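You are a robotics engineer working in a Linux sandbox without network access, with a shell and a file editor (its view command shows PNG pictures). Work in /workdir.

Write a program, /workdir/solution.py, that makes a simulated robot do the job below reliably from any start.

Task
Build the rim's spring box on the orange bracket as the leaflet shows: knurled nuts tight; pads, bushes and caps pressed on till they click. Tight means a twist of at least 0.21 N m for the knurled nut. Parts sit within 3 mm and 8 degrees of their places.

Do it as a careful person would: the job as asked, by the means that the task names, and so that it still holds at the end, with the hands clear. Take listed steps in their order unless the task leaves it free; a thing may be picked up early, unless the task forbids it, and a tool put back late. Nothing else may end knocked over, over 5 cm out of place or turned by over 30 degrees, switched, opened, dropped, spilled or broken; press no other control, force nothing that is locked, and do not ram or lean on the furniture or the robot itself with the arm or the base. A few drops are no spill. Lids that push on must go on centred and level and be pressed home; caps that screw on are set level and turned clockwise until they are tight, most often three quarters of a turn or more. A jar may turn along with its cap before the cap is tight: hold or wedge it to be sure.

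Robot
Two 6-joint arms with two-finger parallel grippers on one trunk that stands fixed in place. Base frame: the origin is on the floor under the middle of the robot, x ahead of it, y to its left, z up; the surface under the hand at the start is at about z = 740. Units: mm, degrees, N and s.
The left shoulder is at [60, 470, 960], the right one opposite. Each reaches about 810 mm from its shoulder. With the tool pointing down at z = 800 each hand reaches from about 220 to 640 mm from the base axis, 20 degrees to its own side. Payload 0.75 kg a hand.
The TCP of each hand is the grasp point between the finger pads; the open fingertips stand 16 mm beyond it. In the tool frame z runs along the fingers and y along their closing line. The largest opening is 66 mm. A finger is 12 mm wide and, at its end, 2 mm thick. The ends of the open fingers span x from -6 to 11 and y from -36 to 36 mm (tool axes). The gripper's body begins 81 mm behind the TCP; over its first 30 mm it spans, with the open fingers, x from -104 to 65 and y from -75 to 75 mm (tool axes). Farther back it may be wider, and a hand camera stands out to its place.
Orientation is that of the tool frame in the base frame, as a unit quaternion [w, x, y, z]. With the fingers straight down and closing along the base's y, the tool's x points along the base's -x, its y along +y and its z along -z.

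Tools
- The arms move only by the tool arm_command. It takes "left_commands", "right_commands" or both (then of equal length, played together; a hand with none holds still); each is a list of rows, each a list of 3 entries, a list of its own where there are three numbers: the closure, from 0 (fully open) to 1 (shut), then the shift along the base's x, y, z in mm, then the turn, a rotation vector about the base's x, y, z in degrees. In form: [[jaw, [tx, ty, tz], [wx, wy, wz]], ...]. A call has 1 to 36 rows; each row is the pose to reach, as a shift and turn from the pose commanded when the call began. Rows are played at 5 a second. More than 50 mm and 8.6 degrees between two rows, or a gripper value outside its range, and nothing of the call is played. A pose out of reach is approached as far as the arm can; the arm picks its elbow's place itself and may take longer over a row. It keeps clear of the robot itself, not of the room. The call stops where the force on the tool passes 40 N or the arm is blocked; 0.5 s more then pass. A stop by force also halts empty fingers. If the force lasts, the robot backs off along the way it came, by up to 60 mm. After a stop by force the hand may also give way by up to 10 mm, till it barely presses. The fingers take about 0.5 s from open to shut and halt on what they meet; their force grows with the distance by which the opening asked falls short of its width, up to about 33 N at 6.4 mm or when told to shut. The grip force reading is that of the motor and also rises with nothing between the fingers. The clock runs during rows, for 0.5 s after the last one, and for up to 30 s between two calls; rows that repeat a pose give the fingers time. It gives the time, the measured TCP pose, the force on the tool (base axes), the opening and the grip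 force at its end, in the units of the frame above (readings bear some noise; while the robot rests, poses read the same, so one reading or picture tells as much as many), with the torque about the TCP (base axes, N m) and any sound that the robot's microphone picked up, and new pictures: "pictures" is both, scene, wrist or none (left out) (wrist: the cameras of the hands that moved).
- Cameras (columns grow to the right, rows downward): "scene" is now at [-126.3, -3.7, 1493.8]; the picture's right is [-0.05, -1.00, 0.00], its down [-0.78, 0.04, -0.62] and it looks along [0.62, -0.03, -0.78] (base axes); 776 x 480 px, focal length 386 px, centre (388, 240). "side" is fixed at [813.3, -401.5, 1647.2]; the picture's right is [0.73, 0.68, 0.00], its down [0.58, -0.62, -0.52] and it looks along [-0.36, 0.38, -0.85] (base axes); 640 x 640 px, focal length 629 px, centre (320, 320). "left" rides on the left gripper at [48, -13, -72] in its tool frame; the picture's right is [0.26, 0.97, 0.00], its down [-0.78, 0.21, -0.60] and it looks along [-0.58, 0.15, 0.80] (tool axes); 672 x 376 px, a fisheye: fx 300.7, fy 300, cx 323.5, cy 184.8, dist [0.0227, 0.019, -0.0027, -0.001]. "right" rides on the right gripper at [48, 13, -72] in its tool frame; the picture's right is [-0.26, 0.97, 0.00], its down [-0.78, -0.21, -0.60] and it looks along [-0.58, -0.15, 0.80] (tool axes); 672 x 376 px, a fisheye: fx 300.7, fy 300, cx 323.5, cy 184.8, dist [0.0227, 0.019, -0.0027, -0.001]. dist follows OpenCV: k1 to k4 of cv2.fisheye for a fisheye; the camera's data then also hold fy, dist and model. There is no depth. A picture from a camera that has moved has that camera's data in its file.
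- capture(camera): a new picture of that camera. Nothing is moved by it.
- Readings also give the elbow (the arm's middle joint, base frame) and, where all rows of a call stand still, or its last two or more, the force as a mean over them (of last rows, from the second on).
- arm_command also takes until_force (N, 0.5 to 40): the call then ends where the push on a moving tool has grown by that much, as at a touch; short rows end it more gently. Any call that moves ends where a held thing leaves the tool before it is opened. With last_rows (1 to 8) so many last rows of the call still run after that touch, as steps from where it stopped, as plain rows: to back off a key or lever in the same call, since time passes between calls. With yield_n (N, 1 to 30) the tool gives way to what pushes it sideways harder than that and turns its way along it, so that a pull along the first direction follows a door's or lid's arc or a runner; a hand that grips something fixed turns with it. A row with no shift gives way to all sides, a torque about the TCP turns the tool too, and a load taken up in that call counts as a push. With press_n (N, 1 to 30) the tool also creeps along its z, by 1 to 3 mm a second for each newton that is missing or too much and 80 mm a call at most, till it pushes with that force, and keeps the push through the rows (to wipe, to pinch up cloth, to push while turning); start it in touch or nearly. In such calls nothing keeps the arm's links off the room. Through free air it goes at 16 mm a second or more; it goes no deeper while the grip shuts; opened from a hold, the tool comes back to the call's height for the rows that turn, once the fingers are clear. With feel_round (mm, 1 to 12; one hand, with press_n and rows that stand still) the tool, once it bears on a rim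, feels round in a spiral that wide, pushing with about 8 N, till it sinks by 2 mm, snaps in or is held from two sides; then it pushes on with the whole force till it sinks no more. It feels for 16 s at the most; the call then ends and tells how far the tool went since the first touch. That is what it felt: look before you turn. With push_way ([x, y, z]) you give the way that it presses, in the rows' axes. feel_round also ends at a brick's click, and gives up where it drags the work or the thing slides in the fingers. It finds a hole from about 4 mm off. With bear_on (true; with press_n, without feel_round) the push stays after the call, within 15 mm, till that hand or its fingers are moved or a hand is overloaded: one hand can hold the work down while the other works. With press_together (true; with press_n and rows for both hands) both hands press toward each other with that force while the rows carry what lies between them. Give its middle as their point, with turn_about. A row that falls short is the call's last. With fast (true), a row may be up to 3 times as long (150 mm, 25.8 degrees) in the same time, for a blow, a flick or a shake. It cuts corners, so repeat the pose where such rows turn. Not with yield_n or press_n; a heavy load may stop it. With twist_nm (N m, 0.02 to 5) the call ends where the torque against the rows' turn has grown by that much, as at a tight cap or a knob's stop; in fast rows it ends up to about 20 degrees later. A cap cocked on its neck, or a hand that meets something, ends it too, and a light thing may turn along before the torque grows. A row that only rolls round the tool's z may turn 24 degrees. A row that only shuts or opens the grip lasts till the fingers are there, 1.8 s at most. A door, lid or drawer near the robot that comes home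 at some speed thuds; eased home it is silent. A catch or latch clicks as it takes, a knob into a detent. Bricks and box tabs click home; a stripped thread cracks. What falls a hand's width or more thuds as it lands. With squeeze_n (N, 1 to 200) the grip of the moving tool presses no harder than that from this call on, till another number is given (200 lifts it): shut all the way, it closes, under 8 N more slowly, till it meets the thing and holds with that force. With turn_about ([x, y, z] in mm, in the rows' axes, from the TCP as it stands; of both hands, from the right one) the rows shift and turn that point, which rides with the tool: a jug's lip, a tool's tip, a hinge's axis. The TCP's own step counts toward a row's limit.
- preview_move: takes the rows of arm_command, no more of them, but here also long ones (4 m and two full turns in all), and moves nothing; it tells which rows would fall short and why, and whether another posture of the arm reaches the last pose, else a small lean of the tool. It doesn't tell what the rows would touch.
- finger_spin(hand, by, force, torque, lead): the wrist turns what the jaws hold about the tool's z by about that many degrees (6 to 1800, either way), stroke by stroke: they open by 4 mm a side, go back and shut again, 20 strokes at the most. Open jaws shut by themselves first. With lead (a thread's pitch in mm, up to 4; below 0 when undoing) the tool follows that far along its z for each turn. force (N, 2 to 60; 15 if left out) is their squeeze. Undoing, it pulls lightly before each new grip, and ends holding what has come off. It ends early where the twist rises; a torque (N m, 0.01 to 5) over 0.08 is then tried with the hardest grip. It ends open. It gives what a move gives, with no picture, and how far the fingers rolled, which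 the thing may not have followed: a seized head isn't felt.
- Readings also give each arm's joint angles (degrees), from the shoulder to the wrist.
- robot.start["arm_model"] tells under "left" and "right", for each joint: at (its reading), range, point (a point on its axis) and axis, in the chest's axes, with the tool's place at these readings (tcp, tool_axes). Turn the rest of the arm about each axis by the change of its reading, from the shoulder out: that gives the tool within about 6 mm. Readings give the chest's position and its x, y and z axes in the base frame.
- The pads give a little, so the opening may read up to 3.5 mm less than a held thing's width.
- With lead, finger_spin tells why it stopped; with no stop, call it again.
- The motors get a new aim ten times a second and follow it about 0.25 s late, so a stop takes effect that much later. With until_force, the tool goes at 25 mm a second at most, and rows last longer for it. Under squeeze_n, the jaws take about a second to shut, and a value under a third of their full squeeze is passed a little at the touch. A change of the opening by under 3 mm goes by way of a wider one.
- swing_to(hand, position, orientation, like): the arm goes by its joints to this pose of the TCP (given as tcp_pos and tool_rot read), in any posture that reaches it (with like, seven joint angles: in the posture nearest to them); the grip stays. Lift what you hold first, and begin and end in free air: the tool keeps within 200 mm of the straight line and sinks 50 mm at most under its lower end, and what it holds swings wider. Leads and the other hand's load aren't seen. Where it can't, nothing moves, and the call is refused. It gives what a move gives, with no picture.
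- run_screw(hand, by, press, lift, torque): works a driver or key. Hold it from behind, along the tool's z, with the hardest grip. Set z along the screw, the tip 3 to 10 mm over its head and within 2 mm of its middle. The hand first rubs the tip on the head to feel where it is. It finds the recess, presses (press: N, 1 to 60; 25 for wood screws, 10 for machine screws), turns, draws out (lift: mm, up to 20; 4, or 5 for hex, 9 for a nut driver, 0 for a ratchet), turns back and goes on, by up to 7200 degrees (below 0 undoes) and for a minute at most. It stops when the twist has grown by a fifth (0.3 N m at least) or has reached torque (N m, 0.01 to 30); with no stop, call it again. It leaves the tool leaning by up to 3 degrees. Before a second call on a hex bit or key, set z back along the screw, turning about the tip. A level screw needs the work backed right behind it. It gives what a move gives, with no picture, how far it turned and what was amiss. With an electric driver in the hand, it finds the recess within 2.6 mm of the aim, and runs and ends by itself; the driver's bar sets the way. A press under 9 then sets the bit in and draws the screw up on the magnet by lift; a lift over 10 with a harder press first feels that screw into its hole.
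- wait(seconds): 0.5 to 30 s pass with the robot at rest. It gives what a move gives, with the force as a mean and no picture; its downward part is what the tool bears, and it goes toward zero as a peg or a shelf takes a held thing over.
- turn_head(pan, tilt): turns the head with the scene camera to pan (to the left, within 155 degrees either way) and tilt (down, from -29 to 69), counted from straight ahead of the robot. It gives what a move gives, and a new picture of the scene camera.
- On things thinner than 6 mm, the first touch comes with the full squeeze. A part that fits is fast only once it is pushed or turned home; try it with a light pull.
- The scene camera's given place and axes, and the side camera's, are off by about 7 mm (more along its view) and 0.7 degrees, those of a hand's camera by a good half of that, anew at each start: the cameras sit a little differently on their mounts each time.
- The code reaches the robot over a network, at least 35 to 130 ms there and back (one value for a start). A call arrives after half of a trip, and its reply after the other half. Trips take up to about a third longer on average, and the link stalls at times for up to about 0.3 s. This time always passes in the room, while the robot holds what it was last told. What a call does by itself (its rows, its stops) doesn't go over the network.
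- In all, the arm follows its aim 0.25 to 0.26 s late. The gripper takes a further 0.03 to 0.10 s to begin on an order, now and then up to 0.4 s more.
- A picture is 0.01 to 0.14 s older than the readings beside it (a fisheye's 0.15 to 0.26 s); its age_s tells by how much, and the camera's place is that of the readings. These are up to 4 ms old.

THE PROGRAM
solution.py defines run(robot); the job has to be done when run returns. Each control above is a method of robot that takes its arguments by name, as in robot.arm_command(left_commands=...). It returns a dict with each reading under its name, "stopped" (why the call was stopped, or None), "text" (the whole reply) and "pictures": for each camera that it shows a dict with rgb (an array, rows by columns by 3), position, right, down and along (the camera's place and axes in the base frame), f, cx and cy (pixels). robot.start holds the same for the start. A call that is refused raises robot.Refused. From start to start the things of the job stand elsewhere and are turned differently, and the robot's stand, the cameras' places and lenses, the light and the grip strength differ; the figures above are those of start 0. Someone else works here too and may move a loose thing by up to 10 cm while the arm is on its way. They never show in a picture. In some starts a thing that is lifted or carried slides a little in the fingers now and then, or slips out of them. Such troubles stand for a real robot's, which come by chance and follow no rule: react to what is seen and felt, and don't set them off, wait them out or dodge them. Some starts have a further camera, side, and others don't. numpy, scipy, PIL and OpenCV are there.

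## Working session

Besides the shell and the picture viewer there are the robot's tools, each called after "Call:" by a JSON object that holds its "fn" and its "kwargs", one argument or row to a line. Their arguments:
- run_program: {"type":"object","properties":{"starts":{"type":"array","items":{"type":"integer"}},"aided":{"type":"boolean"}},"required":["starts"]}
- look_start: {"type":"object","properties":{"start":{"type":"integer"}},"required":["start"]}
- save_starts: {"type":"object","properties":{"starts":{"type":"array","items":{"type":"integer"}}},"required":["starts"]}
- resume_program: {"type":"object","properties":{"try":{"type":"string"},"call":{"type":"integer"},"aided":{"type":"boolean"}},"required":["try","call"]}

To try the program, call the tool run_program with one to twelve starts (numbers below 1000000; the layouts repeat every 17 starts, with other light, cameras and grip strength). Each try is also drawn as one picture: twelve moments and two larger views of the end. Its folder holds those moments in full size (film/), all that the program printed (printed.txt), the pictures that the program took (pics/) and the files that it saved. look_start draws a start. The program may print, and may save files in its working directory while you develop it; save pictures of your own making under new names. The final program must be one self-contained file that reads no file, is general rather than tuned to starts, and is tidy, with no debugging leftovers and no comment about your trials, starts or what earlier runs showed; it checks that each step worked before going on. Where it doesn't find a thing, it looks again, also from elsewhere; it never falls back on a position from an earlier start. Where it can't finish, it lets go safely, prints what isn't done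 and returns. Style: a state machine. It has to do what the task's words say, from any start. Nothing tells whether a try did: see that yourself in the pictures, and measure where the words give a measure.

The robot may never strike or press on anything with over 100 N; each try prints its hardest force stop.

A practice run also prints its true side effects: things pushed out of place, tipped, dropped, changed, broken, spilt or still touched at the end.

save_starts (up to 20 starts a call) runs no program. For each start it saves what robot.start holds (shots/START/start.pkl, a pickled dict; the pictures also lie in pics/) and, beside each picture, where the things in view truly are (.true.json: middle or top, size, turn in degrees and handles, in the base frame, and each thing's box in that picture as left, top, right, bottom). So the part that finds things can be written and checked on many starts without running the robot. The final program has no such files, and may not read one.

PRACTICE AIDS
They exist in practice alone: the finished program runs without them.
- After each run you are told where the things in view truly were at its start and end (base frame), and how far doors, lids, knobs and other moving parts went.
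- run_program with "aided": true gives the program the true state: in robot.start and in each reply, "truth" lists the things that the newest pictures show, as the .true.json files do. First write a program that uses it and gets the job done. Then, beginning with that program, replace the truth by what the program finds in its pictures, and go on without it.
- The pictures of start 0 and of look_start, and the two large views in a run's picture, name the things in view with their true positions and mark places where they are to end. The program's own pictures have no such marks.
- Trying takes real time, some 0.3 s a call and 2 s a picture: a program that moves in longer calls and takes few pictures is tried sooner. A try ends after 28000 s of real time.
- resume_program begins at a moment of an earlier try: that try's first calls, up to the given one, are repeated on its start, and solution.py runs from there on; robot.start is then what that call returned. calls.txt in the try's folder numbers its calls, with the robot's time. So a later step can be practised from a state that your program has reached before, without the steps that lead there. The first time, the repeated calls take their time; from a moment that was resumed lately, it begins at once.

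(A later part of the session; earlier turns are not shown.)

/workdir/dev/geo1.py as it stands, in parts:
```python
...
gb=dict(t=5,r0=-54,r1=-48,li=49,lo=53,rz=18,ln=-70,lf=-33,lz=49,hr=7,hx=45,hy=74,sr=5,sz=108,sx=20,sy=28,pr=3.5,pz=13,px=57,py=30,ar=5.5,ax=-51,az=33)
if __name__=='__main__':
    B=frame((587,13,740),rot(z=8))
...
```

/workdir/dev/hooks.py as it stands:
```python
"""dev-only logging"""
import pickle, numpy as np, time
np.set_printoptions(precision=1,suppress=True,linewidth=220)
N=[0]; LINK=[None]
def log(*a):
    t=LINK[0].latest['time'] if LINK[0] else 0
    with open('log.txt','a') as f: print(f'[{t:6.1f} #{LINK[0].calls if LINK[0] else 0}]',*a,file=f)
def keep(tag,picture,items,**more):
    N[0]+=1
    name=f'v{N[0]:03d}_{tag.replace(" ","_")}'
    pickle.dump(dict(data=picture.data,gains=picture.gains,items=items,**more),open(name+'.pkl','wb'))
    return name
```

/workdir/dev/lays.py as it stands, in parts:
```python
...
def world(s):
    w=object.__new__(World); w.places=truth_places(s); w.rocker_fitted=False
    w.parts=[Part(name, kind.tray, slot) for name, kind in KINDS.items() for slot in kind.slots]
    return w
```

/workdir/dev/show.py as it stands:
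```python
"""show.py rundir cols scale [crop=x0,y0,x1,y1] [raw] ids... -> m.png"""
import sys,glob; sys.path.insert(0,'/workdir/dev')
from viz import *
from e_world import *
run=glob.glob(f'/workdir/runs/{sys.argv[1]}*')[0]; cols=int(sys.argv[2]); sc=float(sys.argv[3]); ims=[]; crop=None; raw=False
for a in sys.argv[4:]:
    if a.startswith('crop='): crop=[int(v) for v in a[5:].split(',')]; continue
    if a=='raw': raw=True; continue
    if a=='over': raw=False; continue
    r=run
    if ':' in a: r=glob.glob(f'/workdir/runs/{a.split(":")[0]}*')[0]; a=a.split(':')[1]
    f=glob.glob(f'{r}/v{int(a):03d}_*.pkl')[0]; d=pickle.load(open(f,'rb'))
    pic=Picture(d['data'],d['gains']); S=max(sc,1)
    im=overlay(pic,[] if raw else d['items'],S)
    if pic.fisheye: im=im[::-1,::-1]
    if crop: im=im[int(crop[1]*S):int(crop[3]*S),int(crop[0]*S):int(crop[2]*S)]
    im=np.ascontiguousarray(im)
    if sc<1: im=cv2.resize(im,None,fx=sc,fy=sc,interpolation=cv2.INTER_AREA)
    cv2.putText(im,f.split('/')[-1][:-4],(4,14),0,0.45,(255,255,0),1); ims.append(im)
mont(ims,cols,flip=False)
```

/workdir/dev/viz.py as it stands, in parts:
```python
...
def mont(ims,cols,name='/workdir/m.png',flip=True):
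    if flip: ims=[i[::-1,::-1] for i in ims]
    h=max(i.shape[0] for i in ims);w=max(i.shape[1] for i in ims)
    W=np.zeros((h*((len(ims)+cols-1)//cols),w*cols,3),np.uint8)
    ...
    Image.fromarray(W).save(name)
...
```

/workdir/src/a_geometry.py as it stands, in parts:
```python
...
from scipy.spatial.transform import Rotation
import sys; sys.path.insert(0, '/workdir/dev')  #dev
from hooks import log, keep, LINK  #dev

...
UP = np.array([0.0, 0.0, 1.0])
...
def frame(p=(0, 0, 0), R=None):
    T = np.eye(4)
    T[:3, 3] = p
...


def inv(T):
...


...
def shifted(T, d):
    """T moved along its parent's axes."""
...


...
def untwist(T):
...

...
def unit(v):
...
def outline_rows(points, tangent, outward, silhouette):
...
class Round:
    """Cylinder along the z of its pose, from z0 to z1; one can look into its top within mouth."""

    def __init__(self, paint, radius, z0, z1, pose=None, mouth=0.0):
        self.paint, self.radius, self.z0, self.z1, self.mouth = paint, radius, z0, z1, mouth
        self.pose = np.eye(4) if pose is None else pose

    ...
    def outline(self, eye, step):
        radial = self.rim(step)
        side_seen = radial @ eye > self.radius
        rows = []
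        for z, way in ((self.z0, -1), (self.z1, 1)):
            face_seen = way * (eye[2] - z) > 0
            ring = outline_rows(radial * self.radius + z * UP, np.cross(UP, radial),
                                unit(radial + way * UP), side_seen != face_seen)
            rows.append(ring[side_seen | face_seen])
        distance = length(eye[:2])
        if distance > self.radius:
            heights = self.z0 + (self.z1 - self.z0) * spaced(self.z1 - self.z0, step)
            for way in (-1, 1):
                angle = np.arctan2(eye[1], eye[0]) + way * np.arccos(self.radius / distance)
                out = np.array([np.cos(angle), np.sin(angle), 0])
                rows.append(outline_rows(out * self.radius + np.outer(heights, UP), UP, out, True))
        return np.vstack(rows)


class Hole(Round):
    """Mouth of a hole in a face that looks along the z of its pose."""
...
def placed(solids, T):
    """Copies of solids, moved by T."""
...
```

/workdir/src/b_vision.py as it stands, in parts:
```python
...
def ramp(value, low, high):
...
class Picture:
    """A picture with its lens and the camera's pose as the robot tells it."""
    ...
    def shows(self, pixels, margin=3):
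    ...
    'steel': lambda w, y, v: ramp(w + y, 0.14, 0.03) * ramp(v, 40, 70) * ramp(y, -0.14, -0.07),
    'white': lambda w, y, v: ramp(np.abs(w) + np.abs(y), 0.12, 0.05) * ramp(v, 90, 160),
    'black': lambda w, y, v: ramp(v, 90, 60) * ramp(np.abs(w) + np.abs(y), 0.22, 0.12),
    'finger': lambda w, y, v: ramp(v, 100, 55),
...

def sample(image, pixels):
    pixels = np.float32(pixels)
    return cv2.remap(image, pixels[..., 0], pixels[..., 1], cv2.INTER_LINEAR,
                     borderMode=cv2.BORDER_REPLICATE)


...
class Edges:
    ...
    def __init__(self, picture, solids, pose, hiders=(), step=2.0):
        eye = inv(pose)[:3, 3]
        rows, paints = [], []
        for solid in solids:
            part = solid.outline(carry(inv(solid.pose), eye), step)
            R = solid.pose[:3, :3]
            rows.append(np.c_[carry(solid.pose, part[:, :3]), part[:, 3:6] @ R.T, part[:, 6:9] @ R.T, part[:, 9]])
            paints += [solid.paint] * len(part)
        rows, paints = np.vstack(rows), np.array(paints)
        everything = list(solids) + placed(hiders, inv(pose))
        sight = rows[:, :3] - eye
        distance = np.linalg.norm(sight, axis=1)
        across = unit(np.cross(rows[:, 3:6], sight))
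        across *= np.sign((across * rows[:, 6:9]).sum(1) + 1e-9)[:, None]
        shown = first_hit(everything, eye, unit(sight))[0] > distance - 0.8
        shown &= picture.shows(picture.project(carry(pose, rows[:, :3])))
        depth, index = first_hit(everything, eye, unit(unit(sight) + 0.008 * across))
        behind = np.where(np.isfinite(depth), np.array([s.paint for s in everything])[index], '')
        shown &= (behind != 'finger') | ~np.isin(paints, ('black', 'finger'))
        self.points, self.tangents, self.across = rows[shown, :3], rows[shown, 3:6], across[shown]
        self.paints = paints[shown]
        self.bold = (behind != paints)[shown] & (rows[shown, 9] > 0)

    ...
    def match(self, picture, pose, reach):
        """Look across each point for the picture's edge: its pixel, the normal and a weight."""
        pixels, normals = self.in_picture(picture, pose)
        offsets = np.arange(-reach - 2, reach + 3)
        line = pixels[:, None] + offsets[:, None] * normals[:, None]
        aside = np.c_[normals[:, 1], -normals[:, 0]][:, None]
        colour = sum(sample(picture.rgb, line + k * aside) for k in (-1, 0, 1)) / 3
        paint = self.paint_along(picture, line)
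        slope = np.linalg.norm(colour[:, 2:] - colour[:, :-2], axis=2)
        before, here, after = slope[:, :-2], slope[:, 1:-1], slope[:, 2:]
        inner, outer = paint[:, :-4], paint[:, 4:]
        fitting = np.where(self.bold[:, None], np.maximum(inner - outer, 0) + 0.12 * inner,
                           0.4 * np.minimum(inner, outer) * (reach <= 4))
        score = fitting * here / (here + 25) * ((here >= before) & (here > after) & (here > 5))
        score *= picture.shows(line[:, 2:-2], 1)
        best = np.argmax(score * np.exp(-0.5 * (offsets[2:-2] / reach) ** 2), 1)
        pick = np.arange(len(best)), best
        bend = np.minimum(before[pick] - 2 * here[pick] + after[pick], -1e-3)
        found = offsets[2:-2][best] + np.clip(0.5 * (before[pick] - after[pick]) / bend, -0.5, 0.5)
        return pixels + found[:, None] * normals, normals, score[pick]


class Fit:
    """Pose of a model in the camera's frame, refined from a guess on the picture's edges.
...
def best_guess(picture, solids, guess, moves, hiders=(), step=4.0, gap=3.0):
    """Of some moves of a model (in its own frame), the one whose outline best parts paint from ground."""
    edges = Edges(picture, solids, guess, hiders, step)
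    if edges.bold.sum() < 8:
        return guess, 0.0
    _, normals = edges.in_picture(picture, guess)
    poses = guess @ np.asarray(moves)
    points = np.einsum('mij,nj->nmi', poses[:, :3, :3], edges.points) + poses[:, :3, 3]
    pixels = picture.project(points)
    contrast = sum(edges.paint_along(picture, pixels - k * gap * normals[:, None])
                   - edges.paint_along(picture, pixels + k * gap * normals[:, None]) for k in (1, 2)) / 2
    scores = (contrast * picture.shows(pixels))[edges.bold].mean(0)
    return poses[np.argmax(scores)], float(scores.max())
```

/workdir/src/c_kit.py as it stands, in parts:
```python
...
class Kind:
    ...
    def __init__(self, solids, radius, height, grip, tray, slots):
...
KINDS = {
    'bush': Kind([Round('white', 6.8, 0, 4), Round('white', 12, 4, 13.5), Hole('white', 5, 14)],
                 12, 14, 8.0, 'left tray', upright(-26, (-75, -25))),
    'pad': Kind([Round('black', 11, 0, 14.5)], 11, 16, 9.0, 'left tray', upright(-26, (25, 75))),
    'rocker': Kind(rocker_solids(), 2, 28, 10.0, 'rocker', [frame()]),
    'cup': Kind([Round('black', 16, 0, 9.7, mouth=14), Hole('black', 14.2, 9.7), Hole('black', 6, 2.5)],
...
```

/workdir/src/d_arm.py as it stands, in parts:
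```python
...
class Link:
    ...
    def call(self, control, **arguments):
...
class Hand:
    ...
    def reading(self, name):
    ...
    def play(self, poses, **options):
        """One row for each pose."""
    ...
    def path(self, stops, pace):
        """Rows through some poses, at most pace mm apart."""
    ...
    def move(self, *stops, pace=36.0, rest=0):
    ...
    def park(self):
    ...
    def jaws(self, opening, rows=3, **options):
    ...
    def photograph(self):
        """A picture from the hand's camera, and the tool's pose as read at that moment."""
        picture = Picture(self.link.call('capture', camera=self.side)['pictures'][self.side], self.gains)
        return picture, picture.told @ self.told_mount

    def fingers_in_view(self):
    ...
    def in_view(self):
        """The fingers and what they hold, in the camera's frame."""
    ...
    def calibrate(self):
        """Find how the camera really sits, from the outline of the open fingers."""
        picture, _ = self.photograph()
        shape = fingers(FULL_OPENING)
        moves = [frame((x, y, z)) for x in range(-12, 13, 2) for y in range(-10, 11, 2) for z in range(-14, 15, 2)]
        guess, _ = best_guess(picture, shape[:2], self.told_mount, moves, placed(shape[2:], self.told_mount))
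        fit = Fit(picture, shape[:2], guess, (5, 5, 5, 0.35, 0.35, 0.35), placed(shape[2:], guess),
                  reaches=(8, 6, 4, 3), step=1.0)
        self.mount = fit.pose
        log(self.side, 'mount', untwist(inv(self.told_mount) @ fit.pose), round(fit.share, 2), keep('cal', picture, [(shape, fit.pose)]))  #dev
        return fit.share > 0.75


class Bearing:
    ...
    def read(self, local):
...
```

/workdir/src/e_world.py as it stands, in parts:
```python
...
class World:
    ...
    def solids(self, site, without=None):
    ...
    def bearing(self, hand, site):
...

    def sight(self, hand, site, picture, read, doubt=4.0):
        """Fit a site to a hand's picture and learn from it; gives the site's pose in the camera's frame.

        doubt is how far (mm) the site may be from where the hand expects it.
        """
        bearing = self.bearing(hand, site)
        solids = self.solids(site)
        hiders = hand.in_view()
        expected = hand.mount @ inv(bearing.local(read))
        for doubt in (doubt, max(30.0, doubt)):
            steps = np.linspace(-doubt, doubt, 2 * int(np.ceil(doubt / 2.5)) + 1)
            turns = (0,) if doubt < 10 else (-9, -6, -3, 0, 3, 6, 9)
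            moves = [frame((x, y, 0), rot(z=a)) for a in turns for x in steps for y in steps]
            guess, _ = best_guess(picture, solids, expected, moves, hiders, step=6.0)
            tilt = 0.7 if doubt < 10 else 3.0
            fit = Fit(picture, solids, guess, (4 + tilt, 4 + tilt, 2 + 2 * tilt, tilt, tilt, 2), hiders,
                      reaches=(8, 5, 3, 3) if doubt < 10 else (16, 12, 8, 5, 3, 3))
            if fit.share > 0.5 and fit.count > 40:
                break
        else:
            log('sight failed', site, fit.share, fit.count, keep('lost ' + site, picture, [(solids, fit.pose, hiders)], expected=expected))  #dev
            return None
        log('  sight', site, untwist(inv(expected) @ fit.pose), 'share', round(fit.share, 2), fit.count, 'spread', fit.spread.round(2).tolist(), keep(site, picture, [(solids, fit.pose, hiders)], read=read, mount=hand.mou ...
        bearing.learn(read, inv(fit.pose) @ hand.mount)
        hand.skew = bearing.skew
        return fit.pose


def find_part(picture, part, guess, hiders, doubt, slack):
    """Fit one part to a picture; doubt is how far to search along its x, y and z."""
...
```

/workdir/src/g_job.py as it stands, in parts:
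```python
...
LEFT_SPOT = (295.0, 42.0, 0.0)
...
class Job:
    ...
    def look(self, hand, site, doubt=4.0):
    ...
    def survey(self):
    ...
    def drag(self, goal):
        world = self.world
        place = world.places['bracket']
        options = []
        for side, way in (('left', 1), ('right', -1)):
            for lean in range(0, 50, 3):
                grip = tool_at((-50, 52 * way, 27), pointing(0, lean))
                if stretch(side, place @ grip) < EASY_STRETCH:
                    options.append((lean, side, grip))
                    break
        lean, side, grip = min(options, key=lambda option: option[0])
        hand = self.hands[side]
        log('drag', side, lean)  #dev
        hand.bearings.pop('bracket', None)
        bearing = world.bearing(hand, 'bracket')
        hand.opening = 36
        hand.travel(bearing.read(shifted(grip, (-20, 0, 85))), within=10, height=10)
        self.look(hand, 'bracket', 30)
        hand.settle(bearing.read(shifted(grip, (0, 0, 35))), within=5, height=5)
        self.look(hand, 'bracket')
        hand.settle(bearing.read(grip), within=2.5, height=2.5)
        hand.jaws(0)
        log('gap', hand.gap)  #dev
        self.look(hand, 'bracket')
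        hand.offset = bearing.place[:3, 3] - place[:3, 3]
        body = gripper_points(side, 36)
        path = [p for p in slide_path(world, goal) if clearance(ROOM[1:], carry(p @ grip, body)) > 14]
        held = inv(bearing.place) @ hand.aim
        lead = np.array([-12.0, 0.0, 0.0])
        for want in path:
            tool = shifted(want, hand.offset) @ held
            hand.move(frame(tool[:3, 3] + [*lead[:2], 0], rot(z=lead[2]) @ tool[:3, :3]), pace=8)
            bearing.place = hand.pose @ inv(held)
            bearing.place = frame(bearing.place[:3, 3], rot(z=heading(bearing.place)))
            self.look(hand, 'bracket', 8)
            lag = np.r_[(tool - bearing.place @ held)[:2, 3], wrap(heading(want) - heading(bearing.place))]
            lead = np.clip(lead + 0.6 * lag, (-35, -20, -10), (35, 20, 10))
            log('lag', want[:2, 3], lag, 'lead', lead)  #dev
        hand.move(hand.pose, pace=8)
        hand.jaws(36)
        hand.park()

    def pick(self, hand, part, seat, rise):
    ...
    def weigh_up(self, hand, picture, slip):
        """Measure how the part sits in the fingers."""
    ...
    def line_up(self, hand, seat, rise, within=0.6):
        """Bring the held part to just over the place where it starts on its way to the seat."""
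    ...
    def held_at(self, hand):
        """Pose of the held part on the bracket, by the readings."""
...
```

View /workdir/m.png

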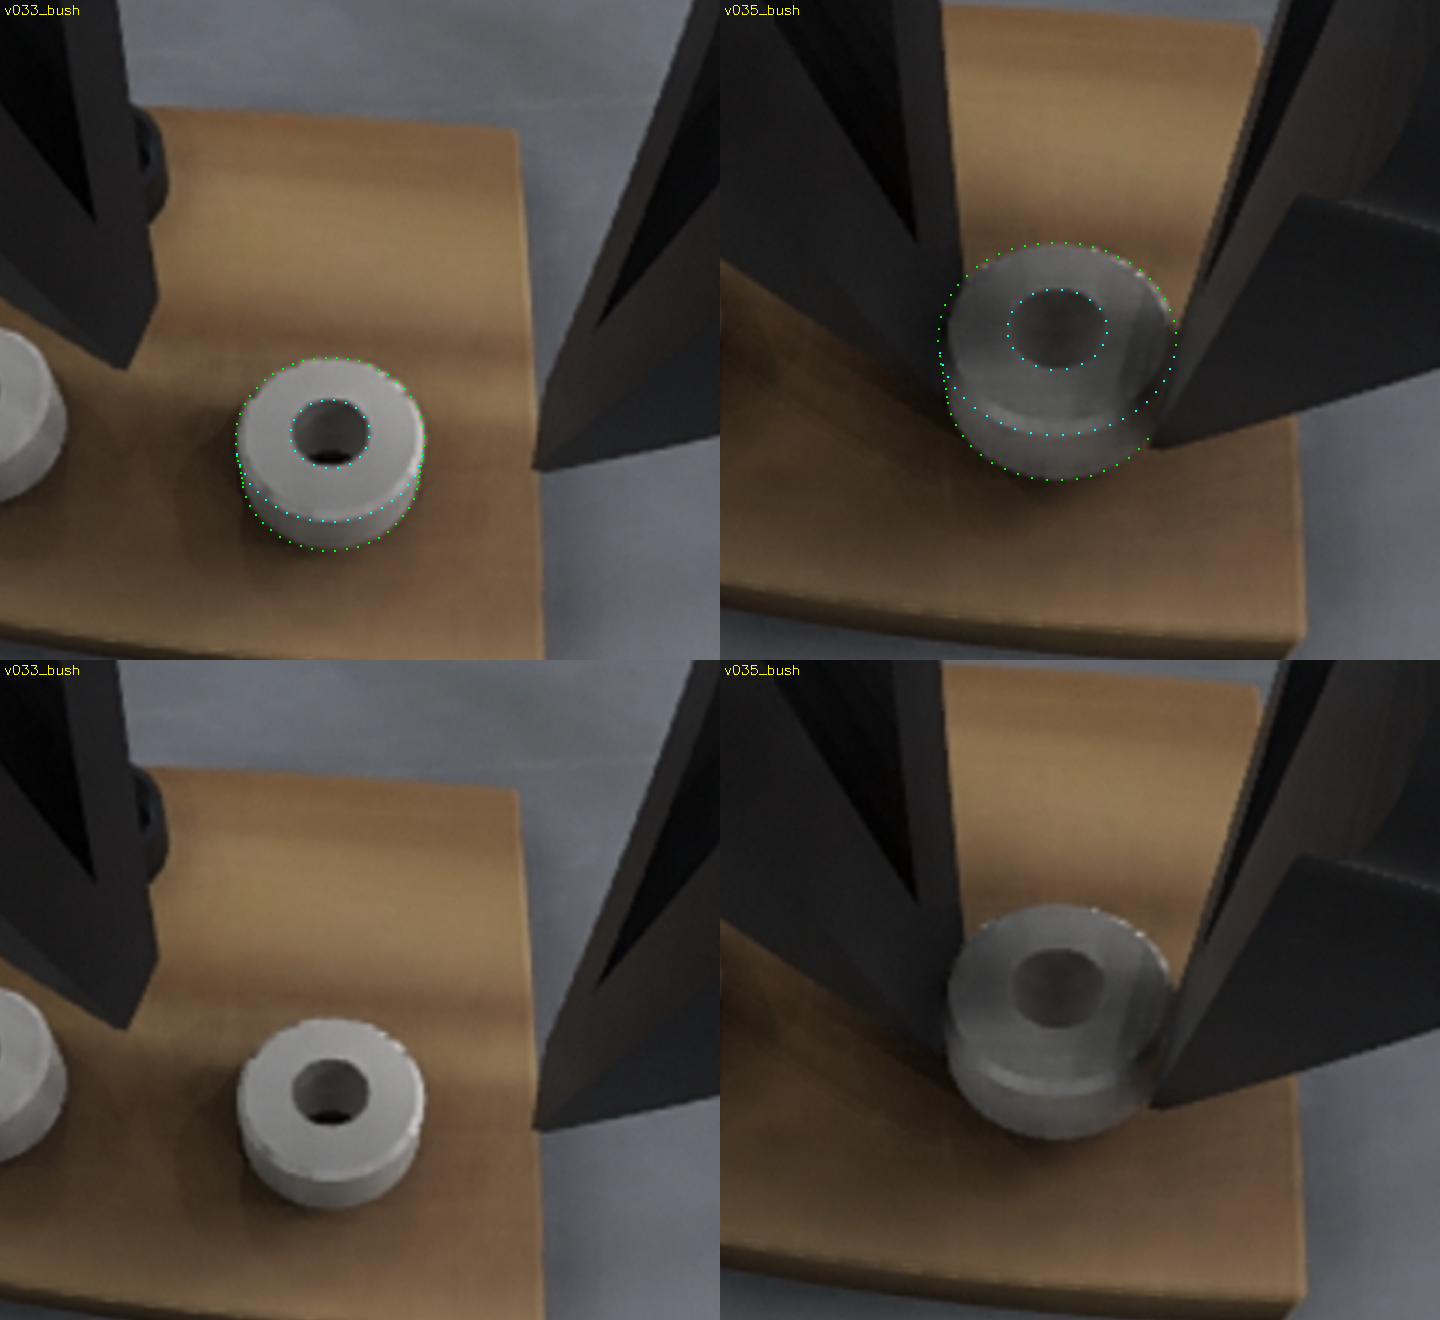

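```bash
cd /workdir; python3 - <<'EOF'
p='/workdir/src/a_geometry.py'; s=open(p).read()
s=s.replace("""    def __init__(self, paint, radius, z0, z1, pose=None, mouth=0.0):
        self.paint, self.radius, self.z0, self.z1, self.mouth = paint, radius, z0, z1, mouth
""","""    def __init__(self, paint, radius, z0, z1, pose=None, mouth=0.0, bevel=0.0):
        self.paint, self.radius, self.z0, self.z1 = paint, radius, z0, z1
        self.mouth, self.bevel = mouth, bevel
""")
s=s.replace("""            ring = outline_rows(radial * self.radius + z * UP, np.cross(UP, radial),
                                unit(radial + way * UP), side_seen != face_seen)
""","""            corner = unit(radial + way * UP)
            grazing = unit(abs(eye[2] - z) * radial + np.outer(np.abs(radial @ eye - self.radius), way * UP))
            normal = np.where((side_seen != face_seen)[:, None], grazing, corner)
            points = radial * self.radius + z * UP + self.bevel * (normal - np.sqrt(2) * corner)
            ring = outline_rows(points, np.cross(UP, radial), corner, side_seen != face_seen)
""")
open(p,'w').write(s)
p='/workdir/src/b_vision.py'; s=open(p).read()
s=s.replace("> distance - 0.8","> distance - 1.4")
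s=s.replace("""    'white': lambda w, y, v: ramp(np.abs(w) + np.abs(y), 0.12, 0.05) * ramp(v, 90, 160),
""","""    'white': lambda w, y, v: ramp(np.abs(w) + np.abs(y), 0.14, 0.05) * (0.7 * ramp(v, 35, 65) + 0.3 * ramp(v, 90, 170)),
""")
open(p,'w').write(s)
p='/workdir/src/c_kit.py'; s=open(p).read()
s=s.replace("Round('white', 12, 4, 13.5), Hole('white', 5, 14)","Round('white', 12, 4, 14, bevel=1.0), Hole('white', 4.8, 14)")
s=s.replace("Round('black', 11, 0, 14.5)","Round('black', 11, 0, 16, bevel=2.5)")
open(p,'w').write(s)
EOF
cat > dev/refit.py <<'EOF'
import sys,glob; sys.path.insert(0,'/workdir/dev')
from viz import *
from e_world import *
def load(run,n):
    f=glob.glob(f'/workdir/runs/{run}*/v{int(n):03d}_*.pkl')[0]; d=pickle.load(open(f,'rb'))
    d['pic']=Picture(d['data'],d['gains']); d['name']=f.split('/')[-1][5:-4].replace('_',' ')
    for it in d['items']:
        for grp in (it[0],it[2] if len(it)>2 else ()):
            for s in grp:
                if isinstance(s,Round) and not hasattr(s,'bevel'): s.bevel=0
    return d
if __name__=='__main__':
    for n in sys.argv[2:]:
        d=load(sys.argv[1],n); sol=KINDS[d['name']].solids
        for slack in ((2,.2,.3,.3,.3,0),(3,3,5,.3,.3,0),(3,3,5,5,5,0)):
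            f=Fit(d['pic'],sol,d['guess'],slack,d['items'][0][2],reaches=(6,4,3,3),step=1.)
            print(n,untwist(inv(d['guess'])@f.pose),round(f.share,2),f.count,f.spread)
EOF
python3 dev/refit.py 010 33 35; sed -n 60,75p runs/010_start0/calls.txt | cut -c1-150
```

```text
33 [ 0.24  0.25 -0.   -0.09 -0.01 -0.  ] 1.0 95 [0.19 0.11 0.27 0.29 0.3  0.  ]
33 [ 0.57  0.45 -0.57 -0.   -0.01  0.  ] 1.0 95 [0.35 0.13 0.62 0.3  0.3  0.  ]
33 [ 0.78  0.48 -0.63  0.21 -1.4  -0.  ] 1.0 95 [0.5  0.31 0.63 1.7  1.95 0.  ]
35 [ 0.12 -0.08 -0.    0.02 -0.01  0.  ] 0.79 63 [0.21 0.14 0.27 0.3  0.3  0.  ]
35 [-0.12 -0.32  0.37 -0.   -0.    0.  ] 0.82 63 [0.42 0.24 0.61 0.3  0.3  0.  ]
35 [ 0.   -0.28  0.28  0.23 -0.59  0.  ] 0.84 65 [0.65 0.47 0.7  2.82 1.93 0.  ]
60 68.2 s arm_command
61 68.3 s capture
62 69.7 s arm_command
63 69.8 s capture
64 71.2 s arm_command
65 72.8 s arm_command
66 76.0 s arm_command
67 77.0 s turn_head
68 77.1 s capture
69 82.5 s arm_command
70 82.6 s capture
71 87.9 s arm_command
72 88.0 s capture
73 90.3 s arm_command
74 92.9 s arm_command
75 92.9 s capture
```

```bash
cd /workdir; cat >> dev/hooks.py <<'EOF'
def ckpt(job,tag):
    l=job.link; r,l.robot=l.robot,None; full=l.latest; l.latest={k:v for k,v in full.items() if k!='pictures'}
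    pickle.dump(job,open(f'ck_{tag}.pkl','wb')); l.robot,l.latest=r,full
    log('CKPT',tag,'call',l.calls)
def restore(robot,run,tag):
    import glob
    job=pickle.load(open(glob.glob(f'/workdir/runs/{run}*/ck_{tag}.pkl')[0],'rb')); job.link.robot=robot; LINK[0]=job.link
    import c_kit
    for p in job.world.parts: p.kind=c_kit.KINDS[p.name]
    return job
def said(r):
    return ' | '.join(l for l in r['text'].split('\n') if not l.startswith(('left_','right_','chest','head','time')))
EOF
sed -i 's/from hooks import log, keep, LINK  #dev/from hooks import log, keep, LINK, ckpt, restore, said  #dev/' src/a_geometry.py
python3 - <<'EOF'
p='/workdir/src/g_job.py'; s=open(p).read()
s=s.replace("lead = np.array([-12.0, 0.0, 0.0])","lead = np.array([-16.0, -7.0 * way, -2.5 * way])")
s=s.replace("options.append((lean, side, grip))","options.append((lean, side, way, grip))").replace("lean, side, grip = min(","lean, side, way, grip = min(")
s=s.replace("lead + 0.6 * lag","lead + 0.45 * lag")
s=s.replace("""        hand.offset = bearing.place[:3, 3] - place[:3, 3]
""","""        hand.offset = bearing.place[:3, 3] - place[:3, 3]
        log('offset', hand.offset)  #dev
""")
open(p,'w').write(s)
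EOF
cat > solution.py <<'EOF'
import sys; sys.path.insert(0,'/workdir/src')
from g_job import *
import traceback
def run(robot):
    try: go(robot)
    except Exception: log(traceback.format_exc())
def go(robot):
    j=Job(robot); w=j.world
    for h in j.hands.values(): h.park()
    for h in j.hands.values(): h.calibrate()
    j.survey()
    for k in range(3):
        if abs(w.places['bracket'][0,3]-LEFT_SPOT[0])<12: break
        j.drag(LEFT_SPOT)
        j.survey()
    ckpt(j,'dragged')
    h=j.hands['left']; h.bearings.pop('bracket',None)
    todo=[('bush',CORNER_HOLES[0],0,4),('bush',CORNER_HOLES[1],0,4),('pad',PEGS[0],4,8),('pad',PEGS[1],4,8)]
    for n,(name,xy,z,rise) in enumerate(todo):
        part=[p for p in w.parts if p.name==name and p.site=='left tray'][0]
        seat=frame((*xy,z))
        j.pick(h,part,seat,rise)
        seat=j.line_up(h,seat,rise)
        j.seat=seat; ckpt(j,f'over{n}')
        start=h.aim
        for d in (4,8,12,16):
            r=h.play([shifted(start,-(d-2)*UP),shifted(start,-d*UP)])
            log('down',d,j.held_at(h)[:3,3]-seat[:3,3],h.reading('force'),said(r))
        for n in (10,20,30):
            r=h.play([h.aim]*5,press_n=n)
            log('press',n,j.held_at(h)[:3,3]-seat[:3,3],h.reading('force'),r['stopped'],said(r))
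            h.aim=h.pose
            if 'click' in r['text']: break
        pic,seen=j.look(h,'bracket'); j.weigh_up(h,pic,2)
        log('at',untwist(inv(seat)@inv(seen)@h.mount@part.pose))
        h.jaws(2*part.kind.radius+12)
        part.site,part.pose,h.load='bracket',seat,None
        h.move(shifted(h.aim,45*UP),rest=2)
        pic,seen=j.look(h,'bracket')
        find_part(pic,part,seen@seat,h.in_view()+placed(w.solids('bracket',part),seen),(3,3,3),(2,2,2,2,2,0))
    h.park()
EOF
```

```text
(no output)
```

Call:
{"fn": "run_program", "kwargs": {
  "starts": [0]
}}

```text
start 0: the program ran to its end; ended at 165 s after 116 calls; force stops 0; side effects: sb bush0 is still touched; picture: runs/011_start0/film.png
truly, at the start (base frame, mm): rim bracket middle [587.0, 13.0, 794.0], turned -82.0 degrees; rocker plate middle [647.0, 245.0, 754.0], turned -95.0 degrees; hinge pin middle [671.0, -267.0, 770.0], turned 0.0 degrees; spring cup middle [471.0, 290.0, 757.0], turned -117.0 degrees; coil spring middle [574.0, -196.0, 774.0], turned -99.0 degrees; spring keeper middle [559.0, -295.0, 758.0], turned -99.0 degrees; keeper washer middle [521.0, -188.0, 761.0], turned -99.0 degrees; spring cup middle [448.0, 245.0, 757.0], turned -117.0 degrees; coil spring middle [566.0, -245.0, 774.0], turned -29.0 degrees; spring keeper middle [551.0, -344.0, 758.0], turned -99.0 degrees; keeper washer middle [514.0, -238.0, 761.0], turned -99.0 degrees; pin cap middle [670.0, -147.0, 770.0], turned 0.0 degrees; bump pad middle [447.0, 358.0, 760.0], turned -117.0 degrees; mounting bush middle [402.0, 269.0, 759.0], turned -117.0 degrees; knurled nut middle [507.0, -287.0, 758.0], turned -99.0 degrees; thread cap middle [463.0, -230.0, 759.0], turned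 -99.0 degrees
truly, at the end (base frame, mm): rim bracket middle [285.0, 27.0, 794.0], turned -91.0 degrees; rocker plate middle [647.0, 245.0, 754.0], turned -95.0 degrees; hinge pin middle [671.0, -267.0, 770.0], turned 0.0 degrees; spring cup middle [471.0, 290.0, 757.0], turned -117.0 degrees; coil spring middle [574.0, -196.0, 774.0], turned -99.0 degrees; spring keeper middle [559.0, -295.0, 758.0], turned -99.0 degrees; keeper washer middle [521.0, -188.0, 761.0], turned -99.0 degrees; spring cup middle [448.0, 245.0, 757.0], turned -117.0 degrees; coil spring middle [566.0, -245.0, 774.0], turned -29.0 degrees; spring keeper middle [551.0, -344.0, 758.0], turned -99.0 degrees; keeper washer middle [514.0, -238.0, 761.0], turned -99.0 degrees; pin cap middle [670.0, -147.0, 770.0], turned 0.0 degrees; bump pad middle [447.0, 358.0, 760.0], turned -117.0 degrees; mounting bush middle [335.0, -46.0, 780.0], turned -119.0 degrees; knurled nut middle [507.0, -287.0, 758.0], turned -99.0 degrees; thread cap middle [463.0, -230.0, 759.0], turned -99.0 degrees
```

```bash
cd /workdir; sed -n '/CKPT dragged/,$p' runs/011_start0/log.txt | sed 's/ spread \[[^]]*\]//' | cut -c1-260
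```

```text
[  76.5 #68] CKPT dragged call 68
[  81.8 #69]    settle [ 2.5 -3.   3.5] [-0.8  0.3 -0.5]
[  81.8 #70]   sight left tray [-3.1 -5.4 -2.6 -1.1 -0.6 -0.9] share 0.95 570 v031_left_tray
[  81.8 #70] hold bush 5 roll -10 [14, 7]
[  87.0 #71]    settle [-2.9  1.2 -1.8] [0.2 0.1 0. ]
[  87.0 #72]   sight left tray [-0.8  0.9  1.4  0.2  0.2  0.3] share 0.95 459 v032_left_tray
[  87.0 #72]   part bush [ 0.2  0.3 -0.   0.   0.   0. ] share 1.0 95 v033_bush
[  89.5 #73]    settle [-1.8  1.3 -1.6] [0.1 0.4 0.1]
[  91.5 #74]    settle [-0.7  0.2  1.3] [ 0.   0.1 -0. ]
[  93.5 #75]    settle [-0.3  0.2 -0.5] [ 0.   0.1 -0. ]
[  96.0 #76] gap 22.6 19.5
[  96.0 #77]   sight left tray [ 0.1  0.4 -0.1  0.3  0.   0.2] share 0.94 285 v034_left_tray
[  96.0 #77]   part bush [-0.2 -0.1  0.   0.  -0.  -0. ] share 0.93 75 v035_bush
[  96.0 #77] place roll -160.0
[ 103.2 #78]    settle [ 1.6 -0.1 -1. ] [0.6 1.9 0.1]
[ 103.2 #79]   sight bracket [-1.3  4.1  0.4  0.9  0.1  0.9] share 0.87 255 v036_bracket
[ 103.2 #79]   part bush [ 0.  -0.1  0.1  0.  -0.1  0. ] share 0.86 70 v037_bush
[ 107.0 #80]    settle [-0.5  1.   0.6] [ 0.1 -0.1 -0.4]
[ 109.0 #81]    settle [-0.3  0.5 -0.3] [ 0.3  0.1 -0.1]
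[ 109.0 #82]   sight bracket [ 0.7  0.1 -0.6 -0.   0.1  0.2] share 0.86 222 v038_bracket
[ 109.0 #82]   part bush [-0. -0.  0.  0. -0.  0.] share 0.81 65 v039_bush
[ 109.0 #82] line up [-2.5  2.3  8.4] [ 0.2  0.2 -0.3]
[ 111.4 #83]    settle [ 0.8 -0.8 -0.8] [-0.3  0.2  0.4]
[ 113.4 #84]    settle [ 0.  -0.3  1.2] [ 0.  -0.3 -0.2]
[ 113.4 #85]   sight bracket [-0.1 -0.1  0.1 -0.1  0.1  0. ] share 0.87 224 v040_bracket
[ 113.4 #85]   part bush [-0. -0.  0.  0. -0.  0.] share 0.81 65 v041_bush
[ 113.4 #85] line up [-1.8  1.7  9.5] [ 0.1 -0.3 -0.3]
[ 115.9 #86]    settle [-0.2  0.2  0.1] [ 0.  -0.1  0. ]
[ 115.9 #87]   sight bracket [ 0.3 -0.1 -0.1  0.  -0.1  0. ] share 0.88 220 v042_bracket
[ 115.9 #87]   part bush [-0. -0.  0.  0. -0.  0.] share 0.82 66 v043_bush
[ 115.9 #87] line up [-2.   2.   8.1] [ 0.  0. -0.]
[ 118.2 #88]    settle [ 0.8  1.  -0.7] [-0.1 -0.2  0. ]
[ 120.2 #89]    settle [-0.6 -0.6  0.6] [ 0.1  0.2 -0.1]
[ 122.2 #90]    settle [ 0.2 -0.4 -0.1] [0.1 0.2 0. ]
[ 122.2 #91]   sight bracket [-0.3 -0.1  0.1  0.  -0.1 -0. ] share 0.87 212 v044_bracket
[ 122.2 #91]   part bush [ 0. -0.  0.  0. -0.  0.] share 0.84 67 v045_bush
[ 122.2 #91] line up [-1.5  1.6  7.9] [ 0.1  0.4 -0.1]
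[ 124.7 #92]    settle [ 0.7 -0.7 -0.1] [-0.  -0.2 -0.2]
[ 126.6 #93]    settle [-1.3  0.3  0.9] [-0.  -0.2 -0.2]
[ 128.6 #94]    settle [-0.3  0.8 -0.7] [ 0.1 -0.   0.2]
[ 130.6 #95]    settle [-0.9  0.5 -0.6] [0.2 0.1 0.1]
[ 132.6 #96]    settle [-0.   0.2 -0.1] [-0.1  0.3  0.3]
[ 132.6 #97]   sight bracket [-0.1  0.1 -0.1 -0.   0.1  0. ] share 0.87 215 v046_bracket
[ 132.6 #97]   part bush [-0. -0.  0.  0. -0.  0.] share 0.82 66 v047_bush
[ 132.6 #97] line up [-2.1  1.9  8.3] [-0.   0.3  0.2]
[ 132.6 #97] CKPT over0 call 97
[ 133.9 #98] down 4 [ 0.6 -0.8  5.2] [-2.6, 2.3, 1.5] left joints allow a turn about the tool's z of: [60.0, -280.0]
[ 134.9 #99] down 8 [ 0.5 -1.1  3.9] [-3.6, 3.7, 7.4] left joints allow a turn about the tool's z of: [60.0, -280.0]
[ 135.9 #100] down 12 [ 2.5 -0.9  0.1] [-3.5, 6.2, 8.2] left joints allow a turn about the tool's z of: [60.0, -280.0] | heard: snap
[ 136.9 #101] down 16 [ 2.6 -0.9 -0. ] [-4.6, 6.6, 14.6] left joints allow a turn about the tool's z of: [60.0, -280.0]
[ 138.5 #102] press 10 [ 2.6 -0.9 -0. ] [-5.3, 7.4, 10.9] None left joints allow a turn about the tool's z of: [60.0, -280.0]
[ 140.1 #103] press 20 [ 3.  -1.2 -3.7] [-7.3, 11.5, 22.7] None left joints allow a turn about the tool's z of: [60.0, -280.0]
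[ 141.6 #104] press 30 [ 3.4 -1.8 -3.7] [-9.4, 14.3, 32.7] None left joints allow a turn about the tool's z of: [60.0, -280.0]
[ 141.6 #105]   sight bracket [ 0.9 -0.4  0.   0.2 -0.1 -0.2] share 0.87 186 v048_bracket
[ 141.6 #105]   part bush [ 0.5  0.   2.9 -0.  -0.9 -0. ] share 0.74 60 v049_bush
[ 141.6 #105] at [-0.3 -0.2 -0.9  0.8 -1.1  0.3]
[ 144.9 #108]   sight bracket [-0.6 -0.4 -0.  -0.4  0.5 -0. ] share 0.9 299 v050_bracket
[ 144.9 #108]   part bush [ 0.1 -0.1 -0.3  0.1  0.1  0. ] share 0.91 86 v051_bush
[ 144.9 #108] hold bush 5 roll -10 [10, 4]
[ 152.0 #109]    settle [ -6.4  -0.8 -15.2] [ 1.2  0.7 -0.3]
[ 154.2 #110]    settle [-0.5  0.1 -0.1] [ 0.2 -0.   0.3]
[ 154.2 #111]   sight left tray [ 1.9 -0.7 -0.2 -0.2 -0.5 -0.1] share 0.94 435 v052_left_tray
[ 154.2 #111]   part bush [ 0.4  0.1 -0.   0.  -0.   0. ] share 1.0 95 v053_bush
[ 156.6 #112]    settle [ 0.   0.  -0.3] [-0.2  0.1 -0. ]
[ 159.0 #113] gap 22.6 19.1
[ 159.0 #114]   sight left tray [ 0.2  1.1  0.   0.3 -0.3  0.2] share 0.87 294 v054_left_tray
[ 159.0 #114]   part bush [ 1.1  0.1  0.1 -0.  -0.  -0. ] share 0.88 71 v055_bush
[ 159.0 #114] place roll -40.0
[ 164.5 #115]    settle [ 5.2  1.6 -2.7] [ 0.4 -0.4 -0.2]
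[ 164.5 #116]   sight bracket [-1.2  0.5  0.2  0.3  0.4 -0.9] share 0.74 107 v056_bracket
[ 164.5 #116]   part bush [ 1.  -0.  -0.1  0.   0.  -0. ] share 0.32 26 v057_bush
[ 164.5 #116] Traceback (most recent call last):
  File "solution.py", line 5, in run
    try: go(robot)
         ~~^^^^^^^
  File "solution.py", line 23, in go
    seat=j.line_up(h,seat,rise)
  File "/workdir/src/g_job.py", line 115, in line_up
    self.weigh_up(hand, picture, 0.5)
    ~~~~~~~~~~~~~^^^^^^^^^^^^^^^^^^^^
  File "/workdir/src/g_job.py", line 104, in weigh_up
    raise Trouble(f'the {part.name} is not in the fingers')
d_arm.Trouble: the bush is not in the fingers
```

```bash
cd /workdir; python3 dev/show.py 011 2 1.4 47 51 56 57
```

```text
(no output)
```

View /workdir/m.png

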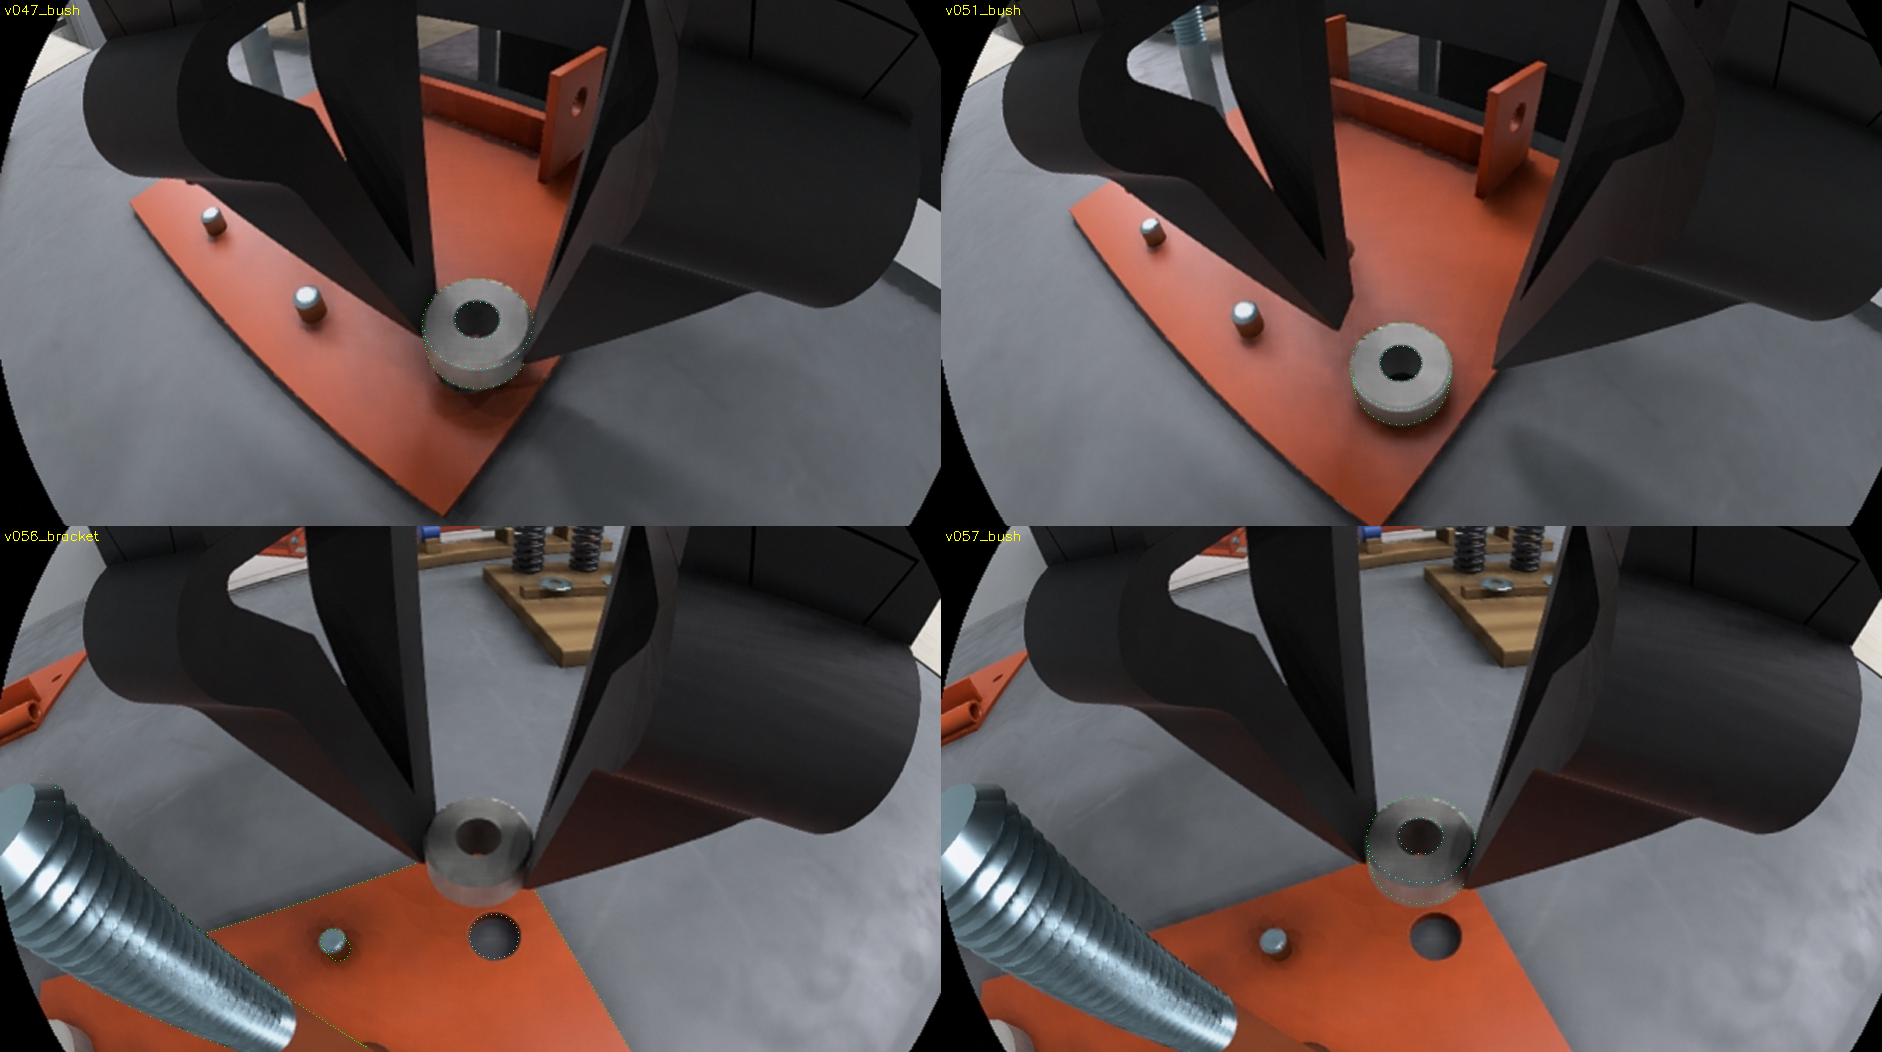

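```bash
cd /workdir
python3 - <<'EOF'
p='/workdir/src/d_arm.py'; s=open(p).read()
s=s.replace('''        """A picture from the hand's camera, and the tool's pose as read at that moment."""
        picture = Picture(self.link.call('capture', camera=self.side)['pictures'][self.side], self.gains)
        return picture, picture.told @ self.told_mount
''','''        return Picture(self.link.call('capture', camera=self.side)['pictures'][self.side], self.gains)
''')
s=s.replace("picture, _ = self.photograph()","picture = self.photograph()")
open(p,'w').write(s)
p='/workdir/src/e_world.py'; s=open(p).read()
s=s.replace("def sight(self, hand, site, picture, read, doubt=4.0):","def sight(self, hand, site, picture, doubt=4.0):")
s=s.replace("        bearing = self.bearing(hand, site)\n        solids = self.solids(site)\n","        bearing, read = self.bearing(hand, site), hand.pose\n        solids = self.solids(site)\n")
open(p,'w').write(s)
p='/workdir/src/b_vision.py'; s=open(p).read()
s=s.replace("""        fitting = np.where(self.bold[:, None], np.maximum(inner - outer, 0) + 0.12 * inner,
                           0.4 * np.minimum(inner, outer) * (reach <= 4))
""","""        vague = np.isin(self.paints, SHINY)[:, None] * (0.15 if reach <= 6 else 0.05)
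        fitting = np.where(self.bold[:, None], np.maximum(inner - outer, 0) + 0.12 * inner + vague,
                           (0.4 * np.minimum(inner, outer) + vague) * (reach <= 4))
""")
s=s.replace("""

def sample(image""","""# These take on the colours round them, so their edges count whatever the colour.
SHINY = ('steel', 'brass', 'white')


def sample(image""")
s=s.replace("""    scores = (contrast * picture.shows(pixels))[edges.bold].mean(0)
""","""    step = np.linalg.norm(sample(picture.rgb, pixels - gap * normals[:, None])
                          - sample(picture.rgb, pixels + gap * normals[:, None]), axis=-1)
    contrast += 0.6 * np.isin(edges.paints, SHINY)[:, None] * step / (step + 25)
    scores = (contrast * picture.shows(pixels))[edges.bold].mean(0)
""")
open(p,'w').write(s)
EOF
python3 dev/refit.py 011 47 57
python3 - <<'EOF'
import sys; sys.path.insert(0,'/workdir/dev')
from viz import *
ims=[]
for k in (18,19,20,21,22,23):
    d=pickle.load(open(f'/workdir/runs/005_start0/c{k}.pkl','rb')); ims.append(d['pic']['rgb']); print(k,d['st']['right_tcp_pos'])
mont(ims,2)
EOF
```

```text
47 [-0.02 -0.01  0.02  0.01 -0.02  0.  ] 0.84 67 [0.2  0.12 0.26 0.29 0.3  0.  ]
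47 [-0.1  -0.05  0.17  0.01 -0.02  0.  ] 0.85 68 [0.35 0.17 0.53 0.3  0.3  0.  ]
47 [ 0.4  -0.04 -0.2  -0.21 -2.01 -0.  ] 0.82 66 [0.56 0.38 0.61 1.99 1.56 0.  ]
57 [-0.21 -0.   -0.01  0.   -0.   -0.  ] 0.85 69 [0.27 0.14 0.28 0.29 0.3  0.  ]
57 [-0.12  0.05 -0.24  0.01 -0.   -0.  ] 0.88 71 [0.6  0.31 1.08 0.3  0.3  0.  ]
57 [-0.07  0.13 -0.2   0.5  -0.22  0.  ] 0.85 70 [0.81 0.57 1.11 2.39 2.15 0.  ]
18 [636.3, -182.8, 839.1]
19 [556.2, -101.1, 866.4]
20 [555.7, -51.7, 839.6]
21 [607.2, -56.7, 847.1]
22 [473.2, -54.8, 811.5]
23 [399.3, -346.5, 999.7]
```

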